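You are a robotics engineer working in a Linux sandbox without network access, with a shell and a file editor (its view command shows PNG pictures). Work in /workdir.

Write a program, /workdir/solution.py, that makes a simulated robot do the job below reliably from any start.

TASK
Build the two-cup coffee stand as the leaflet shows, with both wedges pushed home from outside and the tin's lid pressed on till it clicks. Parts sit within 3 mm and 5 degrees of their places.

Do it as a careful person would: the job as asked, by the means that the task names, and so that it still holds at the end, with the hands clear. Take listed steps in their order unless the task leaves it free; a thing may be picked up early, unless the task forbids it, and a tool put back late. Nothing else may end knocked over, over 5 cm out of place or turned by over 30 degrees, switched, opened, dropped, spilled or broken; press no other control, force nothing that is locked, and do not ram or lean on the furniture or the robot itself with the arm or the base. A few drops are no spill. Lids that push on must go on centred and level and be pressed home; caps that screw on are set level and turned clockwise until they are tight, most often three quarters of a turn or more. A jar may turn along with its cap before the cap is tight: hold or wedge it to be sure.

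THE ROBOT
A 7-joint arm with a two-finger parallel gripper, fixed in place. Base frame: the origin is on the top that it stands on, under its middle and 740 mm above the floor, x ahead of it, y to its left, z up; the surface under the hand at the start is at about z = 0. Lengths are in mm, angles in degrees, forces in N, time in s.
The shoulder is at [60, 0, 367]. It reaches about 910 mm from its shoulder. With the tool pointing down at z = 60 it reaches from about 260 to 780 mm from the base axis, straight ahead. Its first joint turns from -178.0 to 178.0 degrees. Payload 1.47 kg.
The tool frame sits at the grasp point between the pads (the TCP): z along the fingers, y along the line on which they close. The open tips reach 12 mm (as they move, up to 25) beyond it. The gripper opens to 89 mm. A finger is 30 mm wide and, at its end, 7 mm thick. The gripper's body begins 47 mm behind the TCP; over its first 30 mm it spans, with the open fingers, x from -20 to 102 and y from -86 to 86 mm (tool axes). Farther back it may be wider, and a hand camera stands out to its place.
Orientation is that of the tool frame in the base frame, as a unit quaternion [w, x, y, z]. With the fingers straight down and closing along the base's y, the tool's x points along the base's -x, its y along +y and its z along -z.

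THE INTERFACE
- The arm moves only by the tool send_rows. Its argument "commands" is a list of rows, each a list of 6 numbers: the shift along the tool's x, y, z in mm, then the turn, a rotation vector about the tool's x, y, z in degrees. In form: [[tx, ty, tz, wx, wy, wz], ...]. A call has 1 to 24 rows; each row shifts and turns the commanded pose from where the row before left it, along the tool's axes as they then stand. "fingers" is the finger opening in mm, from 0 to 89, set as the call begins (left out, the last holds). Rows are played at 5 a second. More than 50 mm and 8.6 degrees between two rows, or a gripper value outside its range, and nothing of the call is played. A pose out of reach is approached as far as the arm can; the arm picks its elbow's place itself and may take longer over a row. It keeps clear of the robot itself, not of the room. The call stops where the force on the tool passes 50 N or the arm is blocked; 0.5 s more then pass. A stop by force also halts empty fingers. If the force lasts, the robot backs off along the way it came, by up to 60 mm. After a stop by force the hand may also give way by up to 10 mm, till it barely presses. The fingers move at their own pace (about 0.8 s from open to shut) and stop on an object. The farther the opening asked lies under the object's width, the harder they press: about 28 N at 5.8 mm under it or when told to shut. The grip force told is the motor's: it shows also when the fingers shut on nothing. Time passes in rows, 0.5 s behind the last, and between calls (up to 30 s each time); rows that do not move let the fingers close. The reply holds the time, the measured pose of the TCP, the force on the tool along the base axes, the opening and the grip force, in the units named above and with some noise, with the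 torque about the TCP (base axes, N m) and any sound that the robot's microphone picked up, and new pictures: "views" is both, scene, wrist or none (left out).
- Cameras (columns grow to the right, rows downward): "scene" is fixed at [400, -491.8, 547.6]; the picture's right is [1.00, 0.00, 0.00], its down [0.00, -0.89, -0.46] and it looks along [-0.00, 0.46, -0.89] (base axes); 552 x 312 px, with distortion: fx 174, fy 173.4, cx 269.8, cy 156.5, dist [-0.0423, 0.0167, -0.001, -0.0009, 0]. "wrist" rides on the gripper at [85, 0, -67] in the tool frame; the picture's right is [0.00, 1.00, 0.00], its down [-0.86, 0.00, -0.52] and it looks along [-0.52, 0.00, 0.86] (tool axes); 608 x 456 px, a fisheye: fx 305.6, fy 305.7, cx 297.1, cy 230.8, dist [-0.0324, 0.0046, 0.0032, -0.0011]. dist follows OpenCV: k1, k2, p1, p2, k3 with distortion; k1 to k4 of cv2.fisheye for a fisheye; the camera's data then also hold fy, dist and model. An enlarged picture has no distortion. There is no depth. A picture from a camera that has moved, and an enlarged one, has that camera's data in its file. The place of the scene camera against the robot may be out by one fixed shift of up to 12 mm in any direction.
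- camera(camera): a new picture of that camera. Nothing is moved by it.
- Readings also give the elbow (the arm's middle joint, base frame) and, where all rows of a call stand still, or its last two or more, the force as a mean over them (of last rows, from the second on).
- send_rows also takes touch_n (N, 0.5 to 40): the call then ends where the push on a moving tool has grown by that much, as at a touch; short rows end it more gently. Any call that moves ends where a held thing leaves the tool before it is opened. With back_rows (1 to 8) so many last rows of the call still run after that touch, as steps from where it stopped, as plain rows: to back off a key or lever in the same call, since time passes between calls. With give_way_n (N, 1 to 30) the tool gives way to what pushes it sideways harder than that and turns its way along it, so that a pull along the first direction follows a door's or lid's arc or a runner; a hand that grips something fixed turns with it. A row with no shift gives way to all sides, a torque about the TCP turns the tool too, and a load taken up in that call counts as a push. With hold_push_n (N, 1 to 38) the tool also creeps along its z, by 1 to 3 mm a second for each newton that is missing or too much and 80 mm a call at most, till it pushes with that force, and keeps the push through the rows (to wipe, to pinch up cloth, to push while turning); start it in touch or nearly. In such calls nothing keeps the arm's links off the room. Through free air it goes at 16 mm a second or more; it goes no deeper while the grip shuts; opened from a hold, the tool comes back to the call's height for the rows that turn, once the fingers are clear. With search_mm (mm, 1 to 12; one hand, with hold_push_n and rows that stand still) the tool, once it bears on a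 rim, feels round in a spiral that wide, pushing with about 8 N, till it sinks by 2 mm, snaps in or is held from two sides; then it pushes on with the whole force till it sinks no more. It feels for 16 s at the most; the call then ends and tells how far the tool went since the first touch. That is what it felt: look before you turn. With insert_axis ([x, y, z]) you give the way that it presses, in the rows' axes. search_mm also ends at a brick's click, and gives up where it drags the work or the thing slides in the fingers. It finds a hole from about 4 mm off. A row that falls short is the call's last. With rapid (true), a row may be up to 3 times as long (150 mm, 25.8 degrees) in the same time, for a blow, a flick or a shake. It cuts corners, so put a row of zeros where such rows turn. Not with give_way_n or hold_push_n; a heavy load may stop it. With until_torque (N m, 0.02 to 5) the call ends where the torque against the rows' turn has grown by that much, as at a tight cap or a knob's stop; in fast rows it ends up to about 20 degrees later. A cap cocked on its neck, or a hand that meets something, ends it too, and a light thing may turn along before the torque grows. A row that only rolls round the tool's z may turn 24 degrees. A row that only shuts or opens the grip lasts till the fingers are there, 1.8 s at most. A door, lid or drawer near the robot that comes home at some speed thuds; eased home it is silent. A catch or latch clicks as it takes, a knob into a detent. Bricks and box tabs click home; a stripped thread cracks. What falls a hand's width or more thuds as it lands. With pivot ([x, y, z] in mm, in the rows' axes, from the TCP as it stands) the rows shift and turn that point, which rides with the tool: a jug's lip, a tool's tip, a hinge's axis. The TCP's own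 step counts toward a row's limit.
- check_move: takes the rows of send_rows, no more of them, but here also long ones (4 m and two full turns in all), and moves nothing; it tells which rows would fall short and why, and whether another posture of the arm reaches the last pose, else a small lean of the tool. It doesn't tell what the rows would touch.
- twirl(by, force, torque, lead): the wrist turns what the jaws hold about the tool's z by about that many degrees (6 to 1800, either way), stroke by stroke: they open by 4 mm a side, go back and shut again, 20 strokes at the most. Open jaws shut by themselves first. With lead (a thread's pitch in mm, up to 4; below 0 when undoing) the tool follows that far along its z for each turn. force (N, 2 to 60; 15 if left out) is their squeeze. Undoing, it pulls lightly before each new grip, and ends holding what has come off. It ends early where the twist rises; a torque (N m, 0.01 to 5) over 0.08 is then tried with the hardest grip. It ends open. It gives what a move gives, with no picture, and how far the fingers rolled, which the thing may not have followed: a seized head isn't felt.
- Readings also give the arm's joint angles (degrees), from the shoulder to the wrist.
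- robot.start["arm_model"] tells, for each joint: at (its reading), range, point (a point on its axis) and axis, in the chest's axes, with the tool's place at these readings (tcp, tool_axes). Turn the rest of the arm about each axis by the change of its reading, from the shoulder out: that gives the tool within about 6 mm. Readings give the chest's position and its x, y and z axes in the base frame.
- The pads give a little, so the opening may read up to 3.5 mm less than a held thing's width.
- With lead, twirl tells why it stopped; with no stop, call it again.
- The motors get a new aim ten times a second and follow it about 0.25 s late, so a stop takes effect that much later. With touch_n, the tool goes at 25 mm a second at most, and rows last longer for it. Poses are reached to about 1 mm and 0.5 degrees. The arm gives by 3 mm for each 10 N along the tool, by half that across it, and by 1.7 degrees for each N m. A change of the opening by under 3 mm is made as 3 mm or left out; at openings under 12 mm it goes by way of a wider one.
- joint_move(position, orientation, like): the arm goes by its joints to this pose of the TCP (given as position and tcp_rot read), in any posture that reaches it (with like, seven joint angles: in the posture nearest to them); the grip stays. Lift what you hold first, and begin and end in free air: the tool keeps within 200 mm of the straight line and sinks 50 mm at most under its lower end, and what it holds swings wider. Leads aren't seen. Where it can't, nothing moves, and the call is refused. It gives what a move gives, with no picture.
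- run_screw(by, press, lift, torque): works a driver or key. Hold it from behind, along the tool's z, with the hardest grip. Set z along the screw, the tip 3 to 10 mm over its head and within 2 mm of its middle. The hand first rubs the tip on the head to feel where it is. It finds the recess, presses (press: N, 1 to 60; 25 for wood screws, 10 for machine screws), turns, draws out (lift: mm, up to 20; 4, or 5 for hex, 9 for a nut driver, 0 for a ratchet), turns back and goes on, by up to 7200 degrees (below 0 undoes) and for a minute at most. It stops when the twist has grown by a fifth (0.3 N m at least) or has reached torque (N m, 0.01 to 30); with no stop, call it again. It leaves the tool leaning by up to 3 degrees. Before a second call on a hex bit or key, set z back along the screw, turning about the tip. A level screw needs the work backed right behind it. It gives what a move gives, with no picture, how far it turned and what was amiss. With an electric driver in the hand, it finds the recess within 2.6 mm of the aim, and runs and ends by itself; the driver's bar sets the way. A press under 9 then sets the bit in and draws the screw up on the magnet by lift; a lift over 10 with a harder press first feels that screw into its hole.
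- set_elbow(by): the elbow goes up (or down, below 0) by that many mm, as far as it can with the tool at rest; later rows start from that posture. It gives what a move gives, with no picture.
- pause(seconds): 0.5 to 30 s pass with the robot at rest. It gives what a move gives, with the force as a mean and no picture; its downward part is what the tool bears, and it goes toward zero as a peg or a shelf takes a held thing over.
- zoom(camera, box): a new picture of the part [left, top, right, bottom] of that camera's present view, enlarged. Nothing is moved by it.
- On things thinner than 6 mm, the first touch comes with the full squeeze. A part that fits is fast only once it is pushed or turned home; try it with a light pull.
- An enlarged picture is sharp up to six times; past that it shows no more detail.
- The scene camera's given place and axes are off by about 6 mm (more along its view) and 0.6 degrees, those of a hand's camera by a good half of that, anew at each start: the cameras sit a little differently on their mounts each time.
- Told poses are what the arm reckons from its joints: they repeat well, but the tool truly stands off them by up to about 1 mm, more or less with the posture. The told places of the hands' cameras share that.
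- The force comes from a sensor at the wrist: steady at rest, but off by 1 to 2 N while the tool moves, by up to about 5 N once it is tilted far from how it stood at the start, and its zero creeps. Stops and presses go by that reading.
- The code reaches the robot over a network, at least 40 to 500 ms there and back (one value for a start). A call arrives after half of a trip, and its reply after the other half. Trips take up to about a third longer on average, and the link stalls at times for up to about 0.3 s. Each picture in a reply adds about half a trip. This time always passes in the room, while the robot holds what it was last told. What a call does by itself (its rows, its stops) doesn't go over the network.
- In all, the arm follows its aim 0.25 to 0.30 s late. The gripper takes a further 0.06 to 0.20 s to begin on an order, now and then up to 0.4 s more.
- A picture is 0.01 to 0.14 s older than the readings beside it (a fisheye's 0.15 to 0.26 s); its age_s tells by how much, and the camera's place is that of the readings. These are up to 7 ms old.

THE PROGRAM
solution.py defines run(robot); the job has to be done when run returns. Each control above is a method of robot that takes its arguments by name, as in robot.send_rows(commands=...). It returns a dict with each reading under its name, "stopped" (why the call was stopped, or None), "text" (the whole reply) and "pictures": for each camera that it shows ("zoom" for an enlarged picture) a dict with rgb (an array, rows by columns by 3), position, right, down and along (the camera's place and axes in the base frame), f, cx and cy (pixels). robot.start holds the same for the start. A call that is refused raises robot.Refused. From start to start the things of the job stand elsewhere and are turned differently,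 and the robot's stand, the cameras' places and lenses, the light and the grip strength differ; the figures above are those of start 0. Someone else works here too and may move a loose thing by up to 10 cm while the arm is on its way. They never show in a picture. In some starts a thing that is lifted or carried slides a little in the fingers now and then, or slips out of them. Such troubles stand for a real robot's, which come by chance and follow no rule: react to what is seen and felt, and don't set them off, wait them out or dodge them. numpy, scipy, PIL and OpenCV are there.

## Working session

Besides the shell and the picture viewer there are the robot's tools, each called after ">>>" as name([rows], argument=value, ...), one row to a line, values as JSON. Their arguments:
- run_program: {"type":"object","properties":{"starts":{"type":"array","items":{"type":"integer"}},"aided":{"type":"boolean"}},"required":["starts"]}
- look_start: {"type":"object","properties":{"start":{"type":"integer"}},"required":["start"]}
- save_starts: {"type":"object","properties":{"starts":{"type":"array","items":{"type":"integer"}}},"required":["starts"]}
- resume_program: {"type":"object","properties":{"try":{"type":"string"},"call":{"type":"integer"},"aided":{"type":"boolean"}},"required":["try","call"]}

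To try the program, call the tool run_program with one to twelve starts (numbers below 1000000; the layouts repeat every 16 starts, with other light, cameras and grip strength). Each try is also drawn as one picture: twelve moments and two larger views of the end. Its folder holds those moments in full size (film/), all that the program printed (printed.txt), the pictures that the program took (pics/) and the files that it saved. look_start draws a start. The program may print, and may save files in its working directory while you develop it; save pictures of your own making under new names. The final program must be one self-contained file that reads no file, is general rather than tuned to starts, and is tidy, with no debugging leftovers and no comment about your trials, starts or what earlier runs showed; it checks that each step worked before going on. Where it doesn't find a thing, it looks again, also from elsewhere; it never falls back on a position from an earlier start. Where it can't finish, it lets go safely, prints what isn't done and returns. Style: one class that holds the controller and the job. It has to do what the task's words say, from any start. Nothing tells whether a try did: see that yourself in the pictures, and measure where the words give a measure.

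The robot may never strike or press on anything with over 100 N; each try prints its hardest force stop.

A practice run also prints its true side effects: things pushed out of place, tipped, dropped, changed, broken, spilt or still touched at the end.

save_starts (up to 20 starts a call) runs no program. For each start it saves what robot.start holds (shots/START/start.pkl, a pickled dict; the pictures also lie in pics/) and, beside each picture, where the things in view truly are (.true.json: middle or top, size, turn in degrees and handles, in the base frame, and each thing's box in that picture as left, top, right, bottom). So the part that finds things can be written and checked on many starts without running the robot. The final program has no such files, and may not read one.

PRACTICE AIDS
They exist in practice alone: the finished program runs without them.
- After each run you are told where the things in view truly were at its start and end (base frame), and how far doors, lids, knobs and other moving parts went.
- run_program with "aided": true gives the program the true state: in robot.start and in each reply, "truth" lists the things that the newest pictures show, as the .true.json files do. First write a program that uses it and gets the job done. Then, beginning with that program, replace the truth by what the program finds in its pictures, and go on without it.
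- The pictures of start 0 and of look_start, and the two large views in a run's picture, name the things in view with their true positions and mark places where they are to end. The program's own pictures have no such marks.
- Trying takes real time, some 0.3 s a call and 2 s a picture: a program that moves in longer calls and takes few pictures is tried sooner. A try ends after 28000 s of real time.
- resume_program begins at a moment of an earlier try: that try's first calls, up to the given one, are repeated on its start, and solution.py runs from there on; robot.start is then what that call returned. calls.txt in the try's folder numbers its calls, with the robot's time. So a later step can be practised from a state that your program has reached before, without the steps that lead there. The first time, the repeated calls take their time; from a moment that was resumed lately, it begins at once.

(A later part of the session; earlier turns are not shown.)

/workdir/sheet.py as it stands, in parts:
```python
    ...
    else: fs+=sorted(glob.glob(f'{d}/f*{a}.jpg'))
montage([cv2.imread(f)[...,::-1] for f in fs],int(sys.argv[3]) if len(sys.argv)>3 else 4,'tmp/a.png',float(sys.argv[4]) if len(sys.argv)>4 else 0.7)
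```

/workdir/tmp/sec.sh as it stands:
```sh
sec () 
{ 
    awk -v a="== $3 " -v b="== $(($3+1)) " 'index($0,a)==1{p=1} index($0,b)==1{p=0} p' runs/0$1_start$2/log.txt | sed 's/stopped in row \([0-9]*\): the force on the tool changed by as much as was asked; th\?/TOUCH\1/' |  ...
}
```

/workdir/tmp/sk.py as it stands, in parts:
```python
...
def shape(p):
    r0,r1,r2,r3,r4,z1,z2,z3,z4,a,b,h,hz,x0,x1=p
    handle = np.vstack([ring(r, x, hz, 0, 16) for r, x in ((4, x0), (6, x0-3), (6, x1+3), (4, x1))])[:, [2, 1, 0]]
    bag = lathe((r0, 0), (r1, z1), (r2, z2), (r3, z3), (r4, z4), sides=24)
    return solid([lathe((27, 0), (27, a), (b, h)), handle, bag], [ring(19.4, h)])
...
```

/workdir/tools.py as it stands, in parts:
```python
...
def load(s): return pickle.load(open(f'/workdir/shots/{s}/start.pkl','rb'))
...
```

```bash
cd /workdir; cat off2.py sheet.py; python - <<'P'
import pickle,cv2,numpy as np,tools,sys
sys.path.insert(0,'.')
from off2 import *
ims=[]
for s,ns in ((16,(82,83,84)),(25,(82,85,86)),(37,(88,89,90))):
    for n in ns:
        d=pickle.load(open(f'runs/045_start{s}/v{n:03d}.pkl','rb')); im=cv2.imdecode(d['rgb'],1); im=cv2.resize(im,(400,int(400*im.shape[0]/im.shape[1]))); o=np.zeros((400,400,3),np.uint8); o[:im.shape[0]]=im[:400]; cv2.putText(o,f'{s}:{n}',(5,20),0,.7,(0,255,255),2); ims.append(o)
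cv2.imwrite('tmp/a.png',np.vstack([np.hstack(ims[i:i+3]) for i in (0,3,6)]))
P
source tmp/sec.sh; sec 45 37 8 22 200; sec 45 28 8 22 200
```

```text
from offline import *
def loadview(run, n, err=np.zeros(6)):
    d = tools.pk(f'{run}/v{n:03d}.pkl'); rgb = np.ascontiguousarray(cv2.imdecode(d['rgb'], 1)[..., ::-1])
    v = Record(**d); v.rgb = rgb; v.lens = dict(d['lens'], rgb=rgb); v.log = np.log(rgb.astype(np.float32) + 25)
    v.saved_camera = v.camera; v.camera = v.told @ twist(err); return v
def overlay(c, part, T, view, col=(0,255,0), im=None):
    if im is None: im = np.ascontiguousarray(tools.gam(view.rgb))
    P = outline(part.shape, T, view, c.blockers(part, view))[0]
    for uv in project(view.lens, view.camera, apply(T, P)):
        cv2.circle(im, tuple(int(x * 16) for x in uv), 11, col, -1, cv2.LINE_AA, 4)
    return im
import sys,glob,cv2
from tools import montage
r,st=sys.argv[1].split(':'); d=f'runs/{int(r):03d}_start{st}'; fs=[]
for a in sys.argv[2].split(','):
    if a[0].isdigit():
        lo,hi=(a.split('-')+[a])[:2]
        for n in range(int(lo),int(hi)+1): fs+=sorted(glob.glob(f'{d}/f{n:03d}*.jpg'))
    else: fs+=sorted(glob.glob(f'{d}/f*{a}.jpg'))
montage([cv2.imread(f)[...,::-1] for f in fs],int(sys.argv[3]) if len(sys.argv)>3 else 4,'tmp/a.png',float(sys.argv[4]) if len(sys.argv)>4 else 0.7)
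== 8 upright: call 423 t 583.3 cpu 49
 grip upright #0 lean 0 yaw 180 spin 0 room 24.5
 v87 upright ok 0.83 at [440.8 230.1  22.5   0.4   0.    0. ] d [ 0.5 -0.7 -0.   0.   0.   0.4] TRUE[-0.8 -0.1  0. ] y0 t0/0
 v88 upright ok 0.71 at [440.8 229.9  22.5   0.8   0.    0. ] d [ 0.  -0.3 -0.   0.   0.   0.4] TRUE[-0.8  0.1  0. ] y-1 t0/0
TEST DROP upright 0.51 [388.42   2.74 173.     0.87  -0.     0.  ]
   #438 t607.8 send_ {'fingers': 30.2} p[379.3, 2.7, 368.6] F[-0.7, 0.0, -0.2] w29.7/0.2 q[1, -31, 0, 139, 0, 73, 0]  {'heard': 'thud'}
TROUBLE 440 611.1 the upright slipped out of the fingers | t: 611.1 position: [379.3, 2.7, 368.5] tcp_rot: [-0.001, 1.0, 0.003, -0.002] force: [-0.5, -0.2, -0.2] mean force: [-0.61, -0.13, -0.16] mome
Trying again, since the upright slipped out of the fingers.
 v89 base ok 0.94 at [ 315.6 -149.9   27.8    0.    -0.     0. ] d [ 0.6  0.7 -0.  -0.  -0.   0.1]
FIND AGAIN upright [440.82 229.88  22.5    0.76   0.     0.  ] near [379.18   2.76 338.5 ]
 make_out v[91, 92] upright at [ 384. -141.    9.] 1002 -> 0.45 [ 370.2 -237.4    8.7   -1.2    0.4  -89.9]  TRUE[117.9 143.9  69.1] y2 t53/90 cpu 35
 make_out v[93, 94] upright at [ 326. -140.   37.] 1002 -> 0.27 [ 323.5 -248.7   56.3  -29.2  -89.4  -59.7]  TRUE[168.3 155.2  21.2] y30 t53/90 cpu 39
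 make_out v[95, 96] upright at [558.  84.   9.] 1002 -> 0.29 [ 544.8  186.8   29.4 -178.8  -88.   -94.9]  TRUE[-48.7 -93.5  48.9] y180 t53/90 cpu 40
 make_out v[97, 98] upright at [228. 196.  23.] 1002 -> 0.19 [220.3 111.2  37.9 -21.6  74.4 -86.2]  TRUE[179.9  99.2  76.5] y22 t0/89 cpu 40
 make_out v[100, 101] upright at [537. -41.   9.] 1002 -> 0.62 [416.   -0.9  22.9   1.2  53.1   0.4]  TRUE[-0.7 -0.  -1.1] y0 t53/53 cpu 40
 make_out v[102, 103] upright at [560.  64.   9.] 1002 -> 0.33 [ 543.8  177.9   29.3 -167.1  -89.  -106.5]  TRUE[-47.9 -84.6  49.2] y168 t53/90 cpu 40
 make_out v[104, 105] upright at [219. 178.  23.] 1002 -> 0.20 [218.8 108.5  38.9 -23.2  74.8 -87.8]  TRUE[181.3 102.   76.1] y23 t0/89 cpu 40
 make_out v[106, 107] upright at [160. 211.   9.] 1002 -> 0.18 [ 227.1  312.8   53.7  118.6   74.3 -124.9]  TRUE[255.5  64.2  76.7] y-119 t0/99 cpu 38
 make_out v[108, 109] upright at [379.   3.  37.] 1002 -> 0.48 [379.9  -5.2  54.  -94.8  19.2 -15.3]  TRUE[ 88.1  36.8 -61.2] y96 t53/24 cpu 40
FOUND [415.97  -0.91  22.9    1.17  53.05   0.35]
TROUBLE 497 919.1 the hand has no room to take the upright | t: 919.1 position: [403.2, -17.8, 285.2] tcp_rot: [0.002, 0.941, -0.337, 0.0] force: [-0.2, -0.2, -0.1] moment: [0.03, -0.02, 0.0] gripper_
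Trying again, since the hand has no room to take the upright.
== 8 upright: call 372 t 535.1 cpu 45
 grip upright #0 lean 0 yaw 180 spin 0 room 24.5
 v79 upright ok 0.85 at [440.7 128.9  22.5  -0.1   0.   -0. ] d [ 0.7 -0.7 -0.   0.   0.   0.1] TRUE[-0.7  1.1  0. ] y0 t0/0
 v80 upright ok 0.82 at [440.1 129.2  22.5   0.2   0.    0. ] d [-0.6  0.3 -0.   0.   0.   0.3] TRUE[-0.1  0.8  0. ] y0 t0/0
TEST DROP upright 0.51 [387.29 -96.88 172.9    0.18  -0.     0.11]
   #387 t558.8 send_ {'fingers': 30.0} p[378.9, -97.2, 368.5] F[-0.4, 0.0, 0.1] w29.6/0.1 q[-17, -28, 0, 136, 0, 72, -17]  {'heard': 'thud'}
TROUBLE 389 562.4 the upright slipped out of the fingers | t: 562.4 position: [378.8, -97.3, 368.4] tcp_rot: [-0.002, 1.0, 0.0, -0.001] force: [-0.3, -0.1, 0.0] mean force: [-0.37, -0.06, -0.03] momen
Trying again, since the upright slipped out of the fingers.
 v81 base ok 0.87 at [ 314.7 -249.7   27.8   -0.2    0.     0. ] d [ 0.4  0.4 -0.  -0.  -0.  -0. ]
FIND AGAIN upright [440.09 129.2   22.5    0.18   0.     0.  ] near [378.74 -97.18 338.4 ]
 make_out v[83, 84] upright at [ 366. -231.   37.] 1002 -> 0.29 [ 353.4 -306.2   24.8   -1.2    1.9  -86.7]  TRUE[133.5 114.9  47.9] y-1 t53/87 cpu 35
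 make_out v[85, 86] upright at [555. -99.   9.] 1002 -> 0.61 [414.2 -94.6  22.   -1.2  52.9   0.9]  TRUE[ 0.3 -0.3 -0.4] y-1 t53/53 cpu 38
 make_out v[87, 88] upright at [555.  -8.   9.] 1002 -> 0.35 [555.2 106.1  28.9 -12.6 -88.4  95.9]  TRUE[ -55.4 -111.2   49.4] y11 t53/90 cpu 40
 make_out v[89, 90] upright at [214.  61.  23.] 1002 -> 0.20 [ 263.1  164.4  133.2  107.5   43.1 -133.3]  TRUE[228.5  92.9  29.7] y-108 t0/120 cpu 41
 make_out v[92, 93] upright at [ 332. -233.   37.] 1002 -> 0.29 [ 325.  -348.7   57.1  115.6  -89.8  156.2]  TRUE[166.9 157.3  21.2] y-118 t53/90 cpu 41
 make_out v[94, 95] upright at [ 529. -128.    9.] 1002 -> 0.79 [413.5 -94.6  21.2  -1.9  53.    0.3]  TRUE[ 0.9 -0.4  0.6] y0 t53/53 cpu 43
FOUND [413.52 -94.62  21.16  -1.89  53.01   0.34]
TROUBLE 429 766.3 the hand has no room to take the upright | t: 766.3 position: [547.2, -154.4, 325.8] tcp_rot: [-0.002, 0.886, -0.464, 0.0] force: [-0.3, -0.2, -0.2] moment: [0.02, -0.03, -0.02] grip
Trying again, since the hand has no room to take the upright.
 v96 base ok 0.93 at [ 314.  -249.2   27.8   -0.2    0.     0. ] d [-0.4  0.9 -0.  -0.  -0.  -0. ]
FIND AGAIN upright [413.52 -94.62  21.16  -1.89  53.01   0.34] near [ 547.26 -154.29  295.8 ]
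 make_out v[97, 98] upright at [488. -98.  77.] 1 -> 0.83 [413.8 -95.2  21.6  -2.   52.8   0.2]  TRUE[ 0.8  0.2 -0.2] y0 t53/53 cpu 1
```

View /workdir/tmp/a.png

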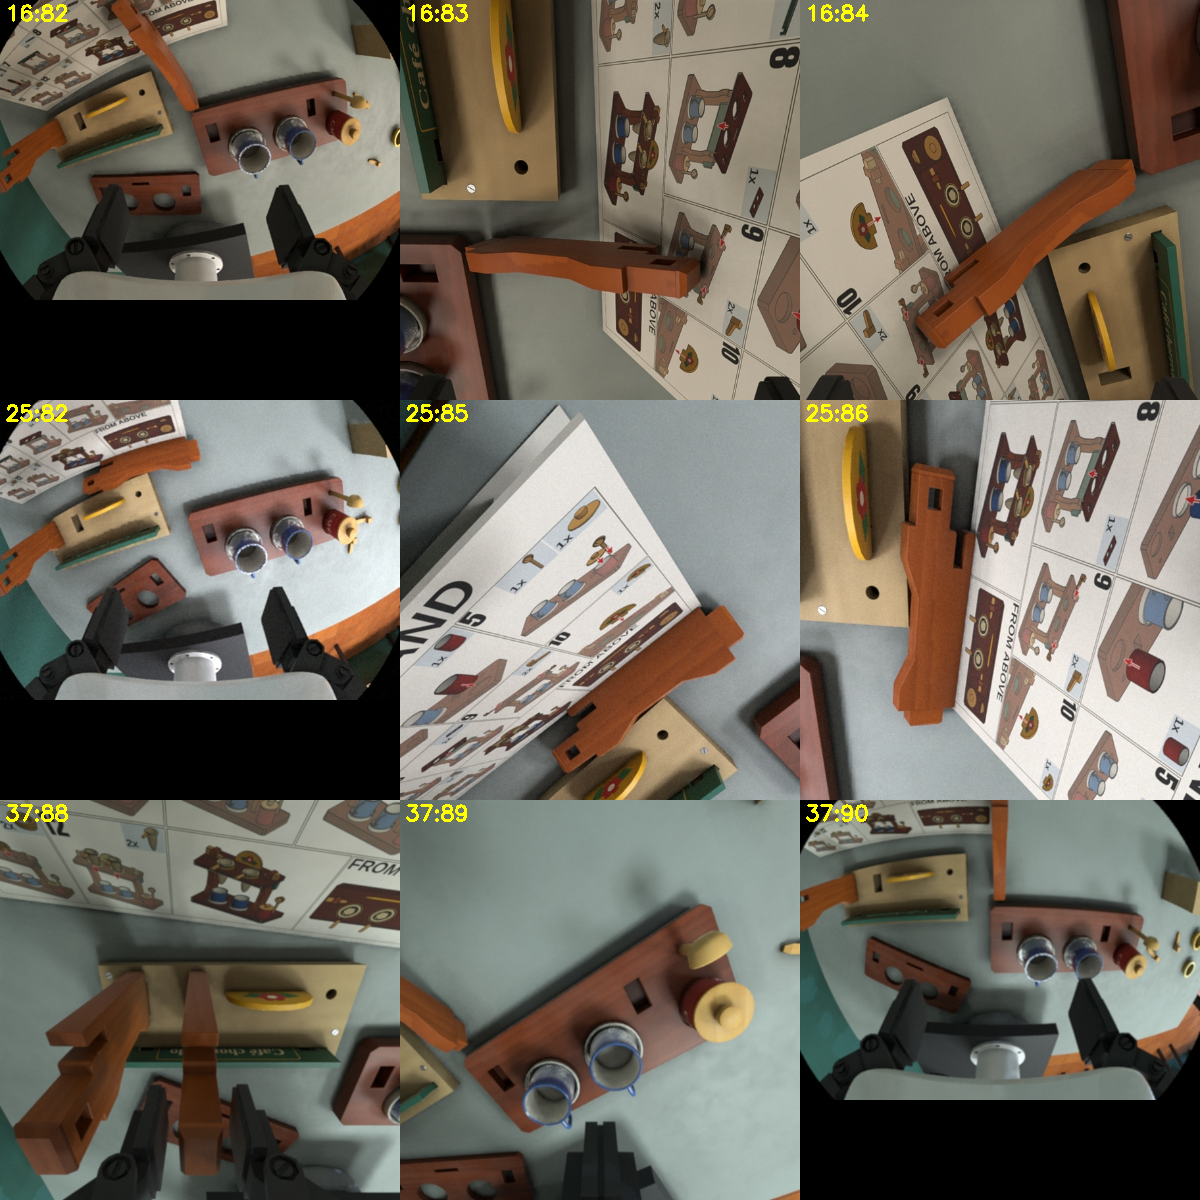

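```bash
cd /workdir; ls; wc -l src/*; cat mk.sh; cat final.py
```

```text
__pycache__
basic.py
bench1.py
bench2.py
bench3.py
ed.py
eng.py
final.py
ikk.py
kin.py
log.sh
m1.py
m2.py
m3.py
m4.py
m5.py
m6.py
m7.py
m8.py
m9.py
mk.sh
off2.py
offline.py
pics
runs
sheet.py
shots
solution.py
src
st.py
start0
tmp
tools.py
   467 src/a_geometry.py
   155 src/b2_colour.py
   119 src/b_vision.py
   478 src/c_class.py
   527 src/d_job.py
   135 src/dev.py
    56 src/dev_aided.py
    21 src/dev_collect.py
    58 src/dev_run.py
    30 src/dev_x1.py
    29 src/dev_x2.py
    17 src/dev_x3.py
    17 src/dev_x4.py
    33 src/dev_x5.py
     4 src/z_run.py
  2146 total
#!/bin/bash
# usage: mk.sh 'RESUME=None;STOP=99;...' [files]
cd /workdir/src
{ cat a_geometry.py b_vision.py b2_colour.py c_class.py d_job.py; echo; echo "RESUME=None;STOP=99;VERBOSE=0;SAVE=1;LAYOUT=0;WATCH=None;DROPS={}"; echo "$1"
python - "$1" <<'P'
import sys,pickle,numpy as np
RESUME=None; exec(sys.argv[1])
if RESUME:
    print('STATE =',open(f'/workdir/runs/{RESUME[0]}/state{RESUME[1]}.pkl','rb').read())
    w=pickle.load(open('/workdir/shots/0/start.pkl','rb'))['pictures']['wrist']
    print('LENS =',{k:np.array(v).tolist() for k,v in w.items() if k!='rgb'})
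P
cat dev.py ${2:-dev_run.py}; } > ../solution.py
python -m py_compile ../solution.py
"""Makes solution.py from the sources, without the development hooks."""
import re
s=''.join(open(f'/workdir/src/{f}').read() for f in ('a_geometry.py','b_vision.py','b2_colour.py','c_class.py','d_job.py','z_run.py'))
s=re.sub(r'^ *self\.last_fit = .*\n','',s,flags=re.M)
s=s.replace('        first = best\n','').replace('        self.report(part)\n','')
assert 'last_fit' not in s and 'PRESS' not in s and 'report' not in s
open('/workdir/solution.py','w').write(s)
```

```bash
cd /workdir; cat src/a_geometry.py src/b_vision.py
```

```text
"""Builds the two-cup coffee stand.

Every part is found by its colour, then measured by fitting its edges to enlarged pictures of the wrist camera,
which is first calibrated on the stand's base. A part is measured again in the hand, felt into its seat, and
checked in a last picture. Lengths are in mm, angles in degrees; poses are 4 x 4 matrices in the base frame.
"""
from functools import lru_cache
from types import SimpleNamespace as Record

import cv2
import numpy as np
from numpy.linalg import inv, norm
from scipy.ndimage import gaussian_filter1d
from scipy.optimize import minimize
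from scipy.spatial import ConvexHull
from scipy.spatial.transform import Rotation


# ---------------------------------------------------------------- poses

def pose(x=0, y=0, z=0, yaw=0, pitch=0, roll=0):
    T = np.eye(4)
    T[:3, :3] = Rotation.from_euler("ZYX", [yaw, pitch, roll], degrees=True).as_matrix()
    T[:3, 3] = x, y, z
    return T


def twist(six):
    """The pose made of a shift and a rotation vector."""
    T = np.eye(4)
    T[:3, :3] = Rotation.from_rotvec(six[3:], degrees=True).as_matrix()
    T[:3, 3] = six[:3]
    return T


def untwist(T):
    return np.r_[T[:3, 3], Rotation.from_matrix(T[:3, :3]).as_rotvec(degrees=True)]


def apply(T, points):
    return np.asarray(points, float) @ T[:3, :3].T + T[:3, 3]


def shifted(T, by):
    T = T.copy()
    T[:3, 3] += by
    return T


def raised(T, by):
    return shifted(T, [0, 0, by])


def between(A, B, share):
    return A @ twist(share * untwist(inv(A) @ B))


def turned(T, frame, angle):
    """The pose, turned about the z axis of a frame."""
    return frame @ pose(yaw=angle) @ inv(frame) @ T


def yaw_of(T):
    return np.degrees(np.arctan2(T[1, 0], T[0, 0]))


def tilt_of(T):
    return np.degrees(np.arccos(np.clip(T[2, 2], -1, 1)))


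def wrap(angle):
    return (angle + 180) % 360 - 180


def unit(vectors):
    return vectors / (norm(vectors, axis=-1, keepdims=True) + 1e-12)


def pointing_down(yaw, lean=0):
    """The tool's attitude: camera towards yaw + 180, wrist leaning towards the camera's side."""
    return pose(yaw=yaw, pitch=-lean) @ np.diag([-1., 1., -1., 1.])


def rows_along(start, goal, pace):
    """The rows of send_rows for a straight move."""
    step = untwist(inv(start) @ goal)
    count = int(max(1, np.ceil(norm(step[:3]) / pace), np.ceil(norm(step[3:]) / 8)))
    stops = [between(start, goal, i / count) for i in range(count + 1)]
    return [untwist(inv(a) @ b).tolist() for a, b in zip(stops, stops[1:])]


# ---------------------------------------------------------------- shapes

def ring(radius, z, x=0, y=0, sides=48):
    angles = np.arange(sides) * 2 * np.pi / sides
    return np.c_[x + radius * np.cos(angles), y + radius * np.sin(angles), np.full(sides, z)]


def lathe(*profile, sides=48):
    return np.vstack([ring(radius, z, sides=sides) for radius, z in profile])


def rect(x0, x1, y0, y1, z, chamfer=0):
    c = chamfer
    corners = [(x0 + c, y0), (x1 - c, y0), (x1, y0 + c), (x1, y1 - c), (x1 - c, y1), (x0 + c, y1), (x0, y1 - c),
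               (x0, y0 + c)]
    return np.array([(x, y, z) for x, y in corners[::1 if chamfer else 2]], float)


def box(x0, x1, y0, y1, z0, z1, chamfer=0):
    return np.vstack([rect(x0, x1, y0, y1, z0, chamfer), rect(x0, x1, y0, y1, z1, chamfer)])


def prism(profile, half_width):
    return np.array([(x, side * half_width, z) for x, z in profile for side in (-1, 1)], float)


def depth_outside(points, planes):
    return (points @ planes[:, :3].T + planes[:, 3]).max(axis=1)


def solid(pieces, rims=(), step=1.5):
    """A shape of convex pieces and rims of holes, with points along its edges and the faces that meet there."""
    edges, planes = [], []
    for owner, corners in enumerate(pieces):
        hull = ConvexHull(corners)
        planes.append(np.unique(hull.equations.round(4), axis=0))
        normals = hull.equations[:, :3]
        for face, (triangle, neighbours) in enumerate(zip(hull.simplices, hull.neighbors)):
            for opposite, other in enumerate(neighbours):
                if other > face and normals[face] @ normals[other] < 0.9999:
                    a, b = corners[np.delete(triangle, opposite)]
                    edges.append([*a, *b, *normals[face], *normals[other], owner])
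    for rim in rims:
        up = unit(np.cross(rim[0] - rim.mean(0), rim[1] - rim.mean(0)))
        edges += [[*a, *b, *up, *unit(np.cross(up, b - a)), -1] for a, b in zip(rim, np.roll(rim, -1, 0))]
    edges = np.array(edges)
    counts = np.maximum(1, np.round(norm(edges[:, 3:6] - edges[:, :3], axis=1) / step)).astype(int)
    share = np.concatenate([(np.arange(n) + 0.5) / n for n in counts])[:, None]
    edges = np.repeat(edges, counts, axis=0)
    points = edges[:, :3] * (1 - share) + edges[:, 3:6] * share
    keep = np.ones(len(points), bool)
    for owner, piece in enumerate(planes):
        keep &= np.isin(edges[:, 12], (owner, -1)) | (depth_outside(points, piece) > 0.2)
    edges, corners = edges[keep], np.vstack(pieces)
    middle = (corners.min(0) + corners.max(0)) / 2
    centre = np.average([piece.mean(0) for piece in pieces], axis=0, weights=[ConvexHull(piece).volume for piece in pieces])
    return Record(points=points[keep], along=unit(edges[:, 3:6] - edges[:, :3]), face=edges[:, 6:9],
                  other_face=edges[:, 9:12], rim=edges[:, 12] < 0, planes=planes, pieces=pieces, corners=corners,
                  middle=middle, radius=norm(corners - middle, axis=1).max(), centre=centre)


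def lowest(shape, T):
    return apply(T, shape.corners)[:, 2].min()


def highest(shape, T):
    return apply(T, shape.corners)[:, 2].max()


def grounded(shape, T):
    """The pose with the same attitude in which the shape stands on the floor, its middle over the origin."""
    return shifted(T, -np.r_[apply(T, shape.middle)[:2], lowest(shape, T)])


def apart(shape, A, B):
    """How far the shape's middle goes from one pose to the other."""
    return norm(apply(A, shape.middle) - apply(B, shape.middle))


def hidden(points, eye, planes, margin):
    """Which points the convex piece, grown by margin, hides from the eye."""
    slope = (eye - points) @ planes[:, :3].T
    cut = (margin - points @ planes[:, :3].T - planes[:, 3]) / np.where(np.abs(slope) < 1e-9, 1e-9, slope)
    return np.where(slope < 0, cut, 0).max(1).clip(min=0) < np.where(slope >= 0, cut, 1).min(1).clip(max=1)


def gap(shape_a, A, shape_b, B, enough):
    """About how far two shapes are apart, up to enough."""
    least = enough
    if norm(apply(A, shape_a.middle) - apply(B, shape_b.middle)) > shape_a.radius + shape_b.radius + enough:
        return least
    for one, other, T in ((shape_a, shape_b, inv(B) @ A), (shape_b, shape_a, inv(A) @ B)):
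        points = apply(T, one.points[::1 + len(one.points) // 700])
        for corners, planes in zip(other.pieces, other.planes):
            near = points[((points > corners.min(0) - least) & (points < corners.max(0) + least)).all(1)]
            if len(near):
                least = min(least, depth_outside(near, planes).min())
    return least


def tip_reach(opening):
    """How far the finger tips stand beyond the TCP."""
    return 55 * np.sqrt(1 - (0.645 - (89 - opening) / 110) ** 2) - 29.6


@lru_cache(None)
def hand_shape(opening, with_camera=True):
    tip, y = tip_reach(opening), opening / 2
    linkage = [(y + 2, tip - 42), (y + 16, tip - 42), (y + 43, tip - 72), (y + 43, tip - 86), (30, -95), (20, -55)]
    finger = [box(-15, 15, y, y + 7, tip - 42, tip), box(-9, 9, y + 7, y + 12.5, tip - 45, tip - 10),
              prism(linkage, 13)[:, [1, 0, 2]]]
    pieces = finger + [piece * [1, -1, 1] for piece in finger]
    pieces.append(np.vstack([rect(-23, 23, -51, 51, -49), rect(-36, 36, -54, 54, -150), rect(-38, 38, -38, 38, -170)]))
    if with_camera:
        pieces += [prism([(36, -135), (36, -115), (72, -78), (92, -62), (104, -72), (112, -95), (90, -108)], 16),
                   box(-62, -33, -22, 22, -128, -84), lathe((46, -170), (46, -295), sides=12)]
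    return solid(pieces, step=5)


def fingertips_shape():
    """The tips of the wide open fingers, exact enough to calibrate the camera on."""
    finger = [box(-14, 14, 44.9, 47, -24, 10.7), box(-15, 15, 47, 52.7, -24, 11.2), box(-9, 9, 52.7, 57.5, -24, 1.5)]
    shape = solid(finger + [piece * [1, -1, 1] for piece in finger], step=0.7)
    x, y, z = np.abs(shape.points[:, 0]), np.abs(shape.points[:, 1]), shape.points[:, 2]
    keep = (x > 10) & (y > 52.6) & (z > 3) | (y > 47.1) & (z > 11.1) | (y < 45) & ((z > 10.6) | (shape.points[:, 0] < 0) & (z > -18))
    for name in ("points", "along", "face", "other_face", "rim"):
        setattr(shape, name, getattr(shape, name)[keep])
    return shape


# The parts' own axes are those they have on the stand: x to its back, z up.
def base_shape():
    rims = [ring(36.5, 0, -18, y) for y in (-10, 80)] + [rect(4.4, 39.6, y - 9.6, y + 9.6, 0) for y in (-65, 135)]
    return solid([box(-67.5, 67.5, -165, 165, -25, 0, 8)], rims + [ring(28.2, 0, -24, -126), ring(5.8, 0, 40, -126, 24)])


def board_shape():
    rims = [ring(26.5, 14, -15.5, y) for y in (-45, 45)] + [rect(1, 30, y - 9.6, y + 9.6, 14) for y in (-100, 100)]
    return solid([box(-57.5, 57.5, -130, 130, 0, 14, 7)], rims + [rect(35, 42, -20.5, 20.5, 14)])


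def upright_shape():
    pieces = [box(-17, 17, -9, 9, -16, 0), prism([(-29, 0), (-29, 23), (-17, 51.5), (29, 51.5), (29, 0)], 9),
              box(-17, 29, -9, 9, 51.5, 107), prism([(-17, 107), (-29, 137), (-29, 161.5), (11.5, 161.5), (11.5, 107)], 9),
              box(11.5, 20.6, -9, 9, 107, 133.4), box(20.6, 29, -9, 9, 107, 161.5),
              np.vstack([box(-23, 5, -9, 9, 161.5, 199), rect(-20.5, 2.5, -6.5, 6.5, 203)])]
    hole = np.array([(-14.6, 9, 174.3), (-14.6, 9, 189.3), (-3.6, 9, 189.3), (-3.6, 9, 174.3)])
    return solid(pieces, [hole, hole[::-1] * [1, -1, 1]])


def crest_shape():
    arc = [(45 * np.cos(a), 7.4 + 39.7 * np.sin(a)) for a in np.linspace(0, np.pi, 15)]
    return solid([prism([(-45, 0), (45, 0)] + arc, 3)[:, [1, 0, 2]], box(-3, 3, -20, 20, -12, 0)])


def cup_shape():
    handle = [apply(pose(-27 - 19 * np.sin(a), 0, 33 + 17 * np.cos(a), pitch=90 - np.degrees(a)), ring(2.9, 0, sides=12))
              for a in np.linspace(0.1, np.pi - 0.1, 13)]
    return solid([lathe((27.5, 0), (28, 58)), np.vstack(handle)], [ring(24.9, 58)])


def sock_shape():
    handle = np.vstack([ring(r, x, 9, 0, 16) for r, x in ((4, -40), (6, -43), (6, -77), (4, -80))])[:, [2, 1, 0]]
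    bag = lathe((21.6, 0), (18.7, -30), (16, -55), (11.3, -77), (4.4, -91), sides=24)
    return solid([lathe((27, 0), (27, 3.4), (24.8, 4.5)), handle, bag], [ring(19.4, 4.5)])


SHAPES = {
    "base": base_shape(),
    "dish": solid([lathe((34, 0), (35, 15))], [ring(31.9, 15)]),
    "cup": cup_shape(),
    "tin": solid([lathe((27, 0), (27, 62))], [ring(23.9, 62)]),
    "scoop": solid([lathe((3.5, 0), (5, 2.5), (5, 81), sides=24),
                    lathe((17, -5), (15, 5), (8, 11), (0.5, 12), sides=32)[:, [2, 1, 0]] + [0, 0, 98]]),
    "lid": solid([lathe((28, 6), (28, 10.2)), lathe((8, 10.2), (10.1, 26.2), (3, 28), sides=24),
                  lathe((23, 0), (23.5, 6))]),
    "upright": upright_shape(),
    "rail": solid([box(-4, 4, -126, 126, 20, 48), box(-4, 4, -90.5, 90.5, 0, 20), box(-4, 4, 109.5, 126, 0, 20),
                   box(-4, 4, -126, -109.5, 0, 20)]),
    "board": board_shape(),
    "wedge": solid([box(-15.8, -0.2, -6.8, 6.8, 0.2, 23.8),
                    np.vstack([prism([(-1, 0), (-1, 12.8), (29.1, 0), (29.1, 9.6)], 5.1), prism([(36.2, 0), (36.2, 7.1)], 3)])],
                   step=1),
    "crest": crest_shape(),
    "collar": solid([lathe((30, 12), (30, 21)), lathe((24.7, 0), (26, 12))], [ring(22.9, 21), ring(22.9, 0)[::-1]]),
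    "sock": sock_shape(),
    "parts rack": solid([box(-20, 100, -140, 140, -12, 10)], step=5),
    "sock rack": solid([box(-34, 34, -100, 100, -12, 0), box(-34, 34, -100, -84, -110, -12),
                        box(-34, 34, 84, 100, -110, -12)], step=5),
    "robot": solid([box(-142, 150, -142, 232, 62, 112), lathe((70, 112), (70, 430), sides=16) + [60, 0, 0]], step=8),
    "leaflet and wall": solid([prism([(130, -12), (250, 310), (330, 310), (330, -12)], 225) - [0, 80, 0],
                               box(315, 330, -1100, 400, -12, 800)], step=20),
}
FINGERTIPS = fingertips_shape()
ROUND = ("dish", "tin", "lid", "collar")
FLAT = ("base", "board", "parts rack", "sock rack")
LOOSE = ("board", "lid", "tin", "cup", "cup", "dish", "dish", "collar", "collar", "wedge", "wedge")
TURNS = {**dict.fromkeys(ROUND, (0,)), **dict.fromkeys(("cup", "sock"), (0, 4, -4, 8, -8)), "wedge": (0, 8, -8, 16, -16),
         "board": np.arange(-10.5, 10.6, 1.5)}
BASE_TOP = 27.8
SHOULDER = np.array([60., 0., 367.])

# The points of the table over which the camera looks for things.
SCAN = [(270, y) for y in (150, -100, -350, -600)]

# The racks and what they hold, seen from the rack.
RACKS = {
    "full parts rack": [("parts rack", pose()), ("rail", pose()), ("scoop", pose(70, -112, -7)),
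                        ("crest", pose(70, -40, 12.5)), ("upright", pose(65, 35, 10.5)), ("upright", pose(65, 100, 10.5))],
    "full sock rack": [("sock rack", pose()), ("sock", pose(y=-43)), ("sock", pose(y=43))],
}
SHAPES.update({rack: solid([apply(T, piece) for kind, T in held for piece in SHAPES[kind].pieces])
               for rack, held in RACKS.items()})

# Each part's kind and its place, seen from the middle of the base's top, in the leaflet's order.
STEPS = [
    ("dish", pose(-18, 80, -3.3)), ("dish", pose(-18, -10, -3.3)),
    ("cup", pose(-18, 80, -0.2)), ("cup", pose(-18, -10, -0.2)),
    ("tin", pose(-24, -126, -8)),
    ("scoop", pose(40, -126, -18)), ("lid", pose(-24, -126, 48)),
    ("upright", pose(22, -65, 0)), ("upright", pose(22, 135, 0)),
    ("rail", pose(38, 35, 113.5)),
    ("board", pose(-2.5, 35, 161.5)),
    ("wedge", pose(12.9, 144, 175.5, -90)), ("wedge", pose(12.9, -74, 175.5, 90)),
    ("crest", pose(36, 35, 175.5)),
    ("collar", pose(-18, 80, 163.5)), ("collar", pose(-18, -10, 163.5)),
    ("sock", pose(-18, 80, 184.5)), ("sock", pose(-18, -10, 184.5)),
]

# What each kind goes into, if not the base.
HOLDERS = {"cup": "dish", "lid": "tin", "wedge": "upright", "crest": "board", "collar": "board", "sock": "collar"}
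WITH_PLAY = ("cup", "sock")

# The turns with which a kind fits its seat. One that fell may go in askew first, to be taken anew from there.
SPINS = {**dict.fromkeys((*ROUND, "scoop"), range(0, 360, 30)), **dict.fromkeys(("upright", "rail", "crest"), (0, 180)),
         "sock": (0, 20, -20, 40, -40)}
FRONTED = ("scoop", "upright", "sock")

# How a kind goes in: from what height over its seat, below what height nothing can catch it any more, the height of
# its leading end in its own axes, the push that sends it home, and how far the hand may lean then.
FITS = {kind: Record(**dict(zip(("depth", "inside", "lead", "push", "lean"), values))) for kind, values in {
    "dish": (3.5, 1.8, 0, 4, 8),
    "cup": (12, 5, 0, 4, 33),
    "tin": (8, 5, 0, 8, 33),
    "scoop": (18, 14, 0, 6, 68),
    "lid": (6, 4.5, 0, 38, 8),
    "upright": (16, 11, -16, 10, 68),
    "rail": (48, 22, 10, 10, 100),
    "board": (42, 30, 0, 10, 8),
    "wedge": (2, 0, 0, 3, 8),
    "crest": (12, 8, -12, 10, 68),
    "collar": (12, 2.5, 0, 10, 8),
    "sock": (92, 10, 0, 4, 68),
}.items()}
SEARCH = [(0, 0), (0, 0)] + [spot[:2] for radius, sides in ((0.8, 6), (1.6, 10)) for spot in ring(radius, 0, sides=sides)]


# ---------------------------------------------------------------- grips

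AROUND = range(0, 360, 15)
SKEWS = (0, 20, -20)
LEANS = (0, -12, 12, -22, 22, -30, 30, -38, 38, -46, 46, -54, -62)


def pinches(point, width, depths, yaws, cost=0, leans=LEANS, skews=(0,), about=pose(), drop=0):
    """Ways to pinch a part at a point where it is so wide, with the finger tips so far past that point.

    The yaws turn round the z axis of about. A skew pinch closes aslant, and turns the part by so much. Where the
    fingers reach below a flange, the part has to drop the last bit into its seat.
    """
    return [Record(frame=pose(*point) @ about @ pose(yaw=yaw + skew), width=width, depth=depth, lean=lean, drop=drop,
                   aligned=pose(*point, skew) @ inv(pose(*point)),
                   cost=cost + abs(lean) / 3 + 8 * shallow + 4 * rank * (len(yaws) == 2) + 2 * abs(skew))
            for rank, yaw in enumerate(yaws) for shallow, depth in enumerate(depths) for lean in leans for skew in skews]


PINCHES = {
    "dish": pinches((0, 0, 13), 70, (8.7,), AROUND),
    "cup": pinches((0, 0, 42), 56, (12,), (0, 180)) + pinches((0, 0, 42), 56, (12, 4), AROUND, 30),
    "tin": pinches((0, 0, 44), 54, (12,), AROUND),
    "scoop": (pinches((3.1, 0, 97), 16, (19,), (90, -90)) + pinches((0, 0, 46), 10, (8, 4), AROUND, 30)
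              + [pinch for z in (66, 12) for pinch in pinches((0, 0, z), 10, (4,), AROUND, 50, LEANS[:5])]
              + pinches((-1, 0, 98), 34, (8, 4), (0, 180), 50, LEANS[:5])),
    "lid": pinches((0, 0, 22), 20, (10,), AROUND) + pinches((0, 0, 8), 56, (8,), AROUND, 50),
    "upright": (pinches((-9, 0, 185), 18, (15,), (180, 0)) + pinches((-9, 0, 180), 28, (12,), (90, -90), 30)
                + pinches((6, 0, 85), 46, (12,), (90, -90), 25)
                + [pinch for z in (125, 85, 45) for pinch in pinches((3, 0, z), 18, (12, 0), (180, 0), 25)]
                + [pinch for z in (150, 12) for pinch in pinches((0, 0, z), 58, (12,), (90, -90), 40)]),
    "rail": (pinches((0, 30, 38), 8, (16,), (-90,)) + pinches((0, -30, 38), 8, (16,), (90,))
             + [pinch for y in (0, 60, -60) for pinch in pinches((0, y, 24), 48, (4,), (0, 180), 20 + abs(y) / 6, about=pose(roll=90))]),
    "board": (pinches((-15.5, 0, 8), 46, (6,), (180, 0), leans=(0,))
              + [pinch for x, z, lean in ((6, 9.5, 25), (9, 11, 35), (10.5, 12.5, 45)) for side in (-1, 1)
                 for pinch in pinches((-15.5 + side * x, 0, z), 46, (0,), (90 - 90 * side,), 2 * side + 2, (lean,))]
              + [pinch for x in (20, 36) for lean in (15, 25, 35, 42)
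                 for pinch in pinches((x, 0, 17 + 15 * np.sin(np.radians(lean))), 87, (0,), (180, 0), 25 + x / 5, (lean,))]),
    "wedge": (pinches((-8, 0, 14), 14, (11.5,), (180, 0), skews=SKEWS) + pinches((-8, 0, 25), 16, (10.5, 6), (90, -90), 12, skews=SKEWS)
              + [pinch for x in (-17, 1) for pinch in pinches((x, 0, 18), 14, (8,), (180, 0), 14, skews=SKEWS)]
              + [pinch for x in (19, 28) for pinch in pinches((x, 0, 7), 10, (5,), (180, 0), 16, skews=SKEWS)]),
    "crest": (pinches((0, 0, 30), 6, (16, 4), (90, -90)) + pinches((0, 0, 26), 83, (4,), (0, 180), 30)
              + pinches((0, 0, 17.5), 59, (4,), (0, 180), 20, about=pose(roll=90))),
    "collar": pinches((0, 0, 17), 60, (10, 4), AROUND, drop=6),
    "sock": (pinches((-60, 0, 9), 12, (19, 9), (180, 0)) + pinches((-58, 0, 9), 12, (8,), AROUND, 20, about=pose(pitch=90))
             + pinches((0, 0, 2), 54, (6,), AROUND, 30, drop=18)),
}


def grips_for(kind, T):
    """The ways to hold a part that lies at T, each as deep as the surface under it allows; the best first.

    Those that are not final serve only to fetch it to a better spot, or to set it upright.
    """
    grips, floor = [], max(0, lowest(SHAPES[kind], T))
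    for number, pinch in enumerate(PINCHES[kind]):
        frame = T @ pinch.frame
        slant = abs(frame[2, 1])
        if slant > 0.7:
            continue
        down = unit(frame[2, 1] * frame[:3, 1] - [0, 0, 1])
        frame[:3, :3] = np.c_[np.cross(frame[:3, 1], down), frame[:3, 1], down]
        opening = min(89, pinch.width + (16 if slant < 0.2 else 9))
        height = (frame[2, 3] - floor - 1.5 - max(0, slant - 0.02) * (opening / 2 + 7)) / -down[2]
        sine, cosine = abs(np.sin(np.radians(pinch.lean))), np.cos(np.radians(pinch.lean))
        depth = min(pinch.depth, height / (sine + cosine))
        if slant > 0.1 and depth < 3:
            continue
        aside = np.sign(pinch.lean) * max(0, 15 - (height - depth * cosine) / (sine + 1e-9))
        tool = inv(T) @ frame @ pose(pitch=-pinch.lean) @ pose(-aside, 0, depth - tip_reach(pinch.width - 2))
        final = 180 - tilt_of(tool) < FITS[kind].lean and np.allclose(pinch.aligned, pose())
        grips.append(Record(T=tool, aligned=pinch.aligned, width=pinch.width, opening=opening, lean=pinch.lean, number=number,
                            drop=pinch.drop, final=final, cost=pinch.cost + 30 * (not final) + 40 * slant))
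    return sorted(grips, key=lambda grip: grip.cost)


def fits_round(kind, grip):
    """Whether the hand meets the part with its pads only. The board is held inside its holes, or pressed on."""
    return kind == "board" or gap(hand_shape(grip.width + 3), grip.T, SHAPES[kind], grip.aligned, 1) > 0.3


def way_down(shape, T, grip):
    """How to let go of a part, turned about its pinch, so that it comes to rest as upright as it can; and the cost."""
    if tilt_of(T) < 10:
        return grounded(shape, pose(yaw=yaw_of(T))), 0
    poses = [grounded(shape, T @ grip.T @ pose(pitch=turn) @ inv(grip.T)) for turn in range(0, 360, 5)]
    heights, count = [apply(at, shape.centre)[2] for at in poses], len(poses)

    def settled(i):
        lower = min(i % count, (i - 1) % count, (i + 1) % count, key=heights.__getitem__)
        return lower if lower == i else settled(lower)

    options = []
    for i, at in enumerate(poses):
        hand, lean = hand_shape(grip.width), 180 - tilt_of(at @ grip.T)
        drop = max(0, 1.5 - lowest(hand, at @ grip.T), 10 - apply(at @ grip.T, hand.pieces[-3])[:, 2].min())
        tilt = max(tilt_of(poses[settled(i + slack)]) for slack in (-2, 0, 2))
        if lean < 66:
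            options.append((tilt + drop + abs(wrap(5 * (i - settled(i)))) / 4 + lean / 10, i, drop))
    cost, i, drop = min(options)
    return raised(poses[i], drop), cost


@lru_cache(None)
def rests(kind):
    """The attitudes in which a kind can lie on a level surface."""
    if kind == "board":
        return [pose()]
    shape, found = SHAPES[kind], []
    hull = ConvexHull(shape.corners).equations
    heights = -(hull[:, :3] @ shape.centre + hull[:, 3])
    for height, down in sorted(zip(heights, hull[:, :3]), key=lambda pair: pair[0]):
        foot = shape.centre + height * down
        if kind in ROUND:
            down = np.array([norm(down[:2]), 0, down[2]])
        if depth_outside(foot[None], hull)[0] < 0.2 and all(down @ other < 0.93 for other in found):
            found.append(down)
    return [grounded(shape, twist(np.r_[0, 0, 0, Rotation.align_vectors([[0, 0, -1]], [down])[0].as_rotvec(degrees=True)]))
            for down in found]


# ---------------------------------------------------------------- pictures

def camera_pose(picture):
    T = np.eye(4)
    T[:3, :3] = Rotation.from_matrix(np.c_[picture["right"], picture["down"], picture["along"]]).as_matrix()
    T[:3, 3] = picture["position"]
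    return T


def project(lens, camera, points):
    """The pixels of points, through the fisheye or in an enlarged picture."""
    local = (np.asarray(points, float) - camera[:3, 3]) @ camera[:3, :3]
    flat, depth = local[..., :2], local[..., 2:]
    if lens.get("model") == "fisheye":
        angle = np.arctan2(norm(flat, axis=-1, keepdims=True), depth)
        flat = unit(flat) * angle * np.polyval([*lens["dist"][::-1], 1], angle ** 2)
    else:
        flat = flat / np.maximum(depth, 1)
    return flat * [lens["f"], lens.get("fy", lens["f"])] + [lens["cx"], lens["cy"]]


def inside(view, pixels, border=5):
    return ((pixels > border) & (pixels < np.array(view.rgb.shape[1::-1]) - 1 - border)).all(-1)


def sample(image, pixels):
    pixels = pixels.astype(np.float32)
    return cv2.remap(image, pixels[..., 0], pixels[..., 1], cv2.INTER_LINEAR, borderMode=cv2.BORDER_REPLICATE)


def outline(shape, T, view, blockers):
    """The edge points of a shape that the view shows, and the directions across and along the edges."""
    eye = apply(inv(T), view.camera[:3, 3])
    sight = unit(eye - shape.points)
    facing, other = (sight * shape.face).sum(1), (sight * shape.other_face).sum(1)
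    crease = (facing > 0) & (other > 0) & ((shape.face * shape.other_face).sum(1) < 0.6)
    across = np.cross(shape.along, sight)
    seen = np.flatnonzero(np.where(shape.rim, facing > 0.05, (facing * other < 0) | crease)
                          & (norm(across, axis=1) > 0.2) & (apply(T, shape.points)[:, 2] > -0.5)
                          & inside(view, project(view.lens, view.camera, apply(T, shape.points))))
    for planes in shape.planes:
        seen = seen[~hidden(shape.points[seen], eye, planes, -0.15)]
    for blocker, B, margin in blockers:
        points, eye = apply(inv(B) @ T, shape.points[seen]), apply(inv(B), view.camera[:3, 3])
        near = np.flatnonzero(norm(np.cross(unit(points - eye), blocker.middle - eye), axis=1) < blocker.radius + margin)
        covered = np.zeros(len(seen), bool)
        for planes in blocker.planes if len(near) else ():
            covered[near] |= hidden(points[near], eye, planes, margin)
        seen = seen[~covered]
    return shape.points[seen], unit(across[seen]), shape.along[seen]


def levers(points, across, frame):
    """How far each edge point goes across its edge, for a unit of each of a frame's six ways to move."""
    return np.hstack([across @ frame[:3, :3], np.radians(np.cross(points - frame[:3, 3], across)) @ frame[:3, :3]])


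def edge_offsets(view, points, across, along, doubt):
    """How far across each edge point the likeliest edge of the picture lies, and how strong that is."""
    step = 0.1
    offsets = np.arange(-2.5 * doubt - 0.5, 2.5 * doubt + 0.51, step)
    lines = points[:, None] + offsets[:, None] * across[:, None]
    colours = np.mean([sample(view.log, project(view.lens, view.camera, lines + side * along[:, None]))
                       for side in (-0.5, 0, 0.5)], axis=0)
    blur = max(0.12, 0.7 * np.median(norm(points - view.camera[:3, 3], axis=1)) / view.lens["f"]) / step
    slope = gaussian_filter1d(colours, blur, axis=1, order=1) * blur * 2.5
    light = slope.mean(2)
    strength = np.sqrt(light ** 2 + 3 * ((slope - light[..., None]) ** 2).sum(2))
    middle = strength[:, 1:-1]
    peak = (middle > strength[:, :-2]) & (middle >= strength[:, 2:]) & (middle > 0.025)
    score = peak * middle / (middle + 0.1) * np.exp(-0.5 * (offsets[1:-1] / doubt) ** 2)
    best = score.argmax(1) + 1
    before, top, after = (strength[np.arange(len(best)), best + i] for i in (-1, 0, 1))
    between_steps = np.clip(0.5 * (before - after) / (before - 2 * top + after - 1e-9), -0.5, 0.5)
    return offsets[best] + step * between_steps, top * peak.any(1)


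def evenly(slopes):
    """Weights for edge points, so that the few which alone pin a way to move count for more."""
    leverage = (slopes @ inv(slopes.T @ slopes + 0.1 * np.eye(slopes.shape[1])) * slopes).sum(1)
    return 0.5 / len(slopes) + 0.5 * leverage / leverage.sum()


def edge_maps(view, pixel_size, colour=None):
    """For eight directions, how clear an edge runs across it near each pixel; and the maps' scale.

    With a colour, the edges that border on it count most.
    """
    scale = min(1.0, pixel_size / 0.5)
    image = cv2.GaussianBlur(cv2.resize(view.log, None, fx=scale, fy=scale, interpolation=cv2.INTER_AREA), (0, 0), 0.8)
    light = image.mean(2, keepdims=True)
    image = np.dstack([light, 1.7 * (image - light)])
    dx, dy = cv2.Sobel(image, -1, 1, 0) / 3, cv2.Sobel(image, -1, 0, 1) / 3
    slopes = [norm(np.float32(np.cos(a)) * dx + np.float32(np.sin(a)) * dy, axis=2) for a in np.arange(8) * np.pi / 8]
    maps, weight = [], 1
    if colour:
        tint = cv2.resize(colour_maps(view.rgb)[colour], image.shape[1::-1], interpolation=cv2.INTER_AREA)
        weight = 0.3 + 0.7 * cv2.dilate(tint, np.ones((5, 5)))
    for i in range(8):
        strength = np.maximum(slopes[i] - slopes[(i + 4) % 8] - 0.015, 0)
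        maps.append(cv2.GaussianBlur(cv2.dilate(weight * strength / (strength + 0.07), np.ones((3, 3))), (0, 0), 1))
    return np.array(maps), scale


def edge_scores(shape, T, view, blockers, maps, scale, frame, shifts):
    """How clearly the edge maps of a view show a shape, for each of its shifts in frame's xy plane."""
    points, across, _ = outline(shape, T, view, blockers)
    if len(points) < 25:
        return np.zeros(len(shifts))
    every = 1 + len(points) // 150
    points, across = apply(T, points[::every]), across[::every] @ T[:3, :3].T
    pixels = project(view.lens, view.camera, points)
    normal, by_x, by_y = (project(view.lens, view.camera, points + way) - pixels for way in (across, *frame[:3, :2].T))
    direction = np.round(np.arctan2(normal[:, 1], normal[:, 0]) * 8 / np.pi).astype(int) % 8
    moved = (pixels + 0.5 + shifts[:, None, :1] * by_x + shifts[:, None, 1:] * by_y) * scale
    u, v = np.moveaxis(np.clip(moved, 0, np.array(maps.shape[:0:-1]) - 1).astype(int), -1, 0)
    return maps[direction, v, u] @ evenly(across @ frame[:3, :2])
```

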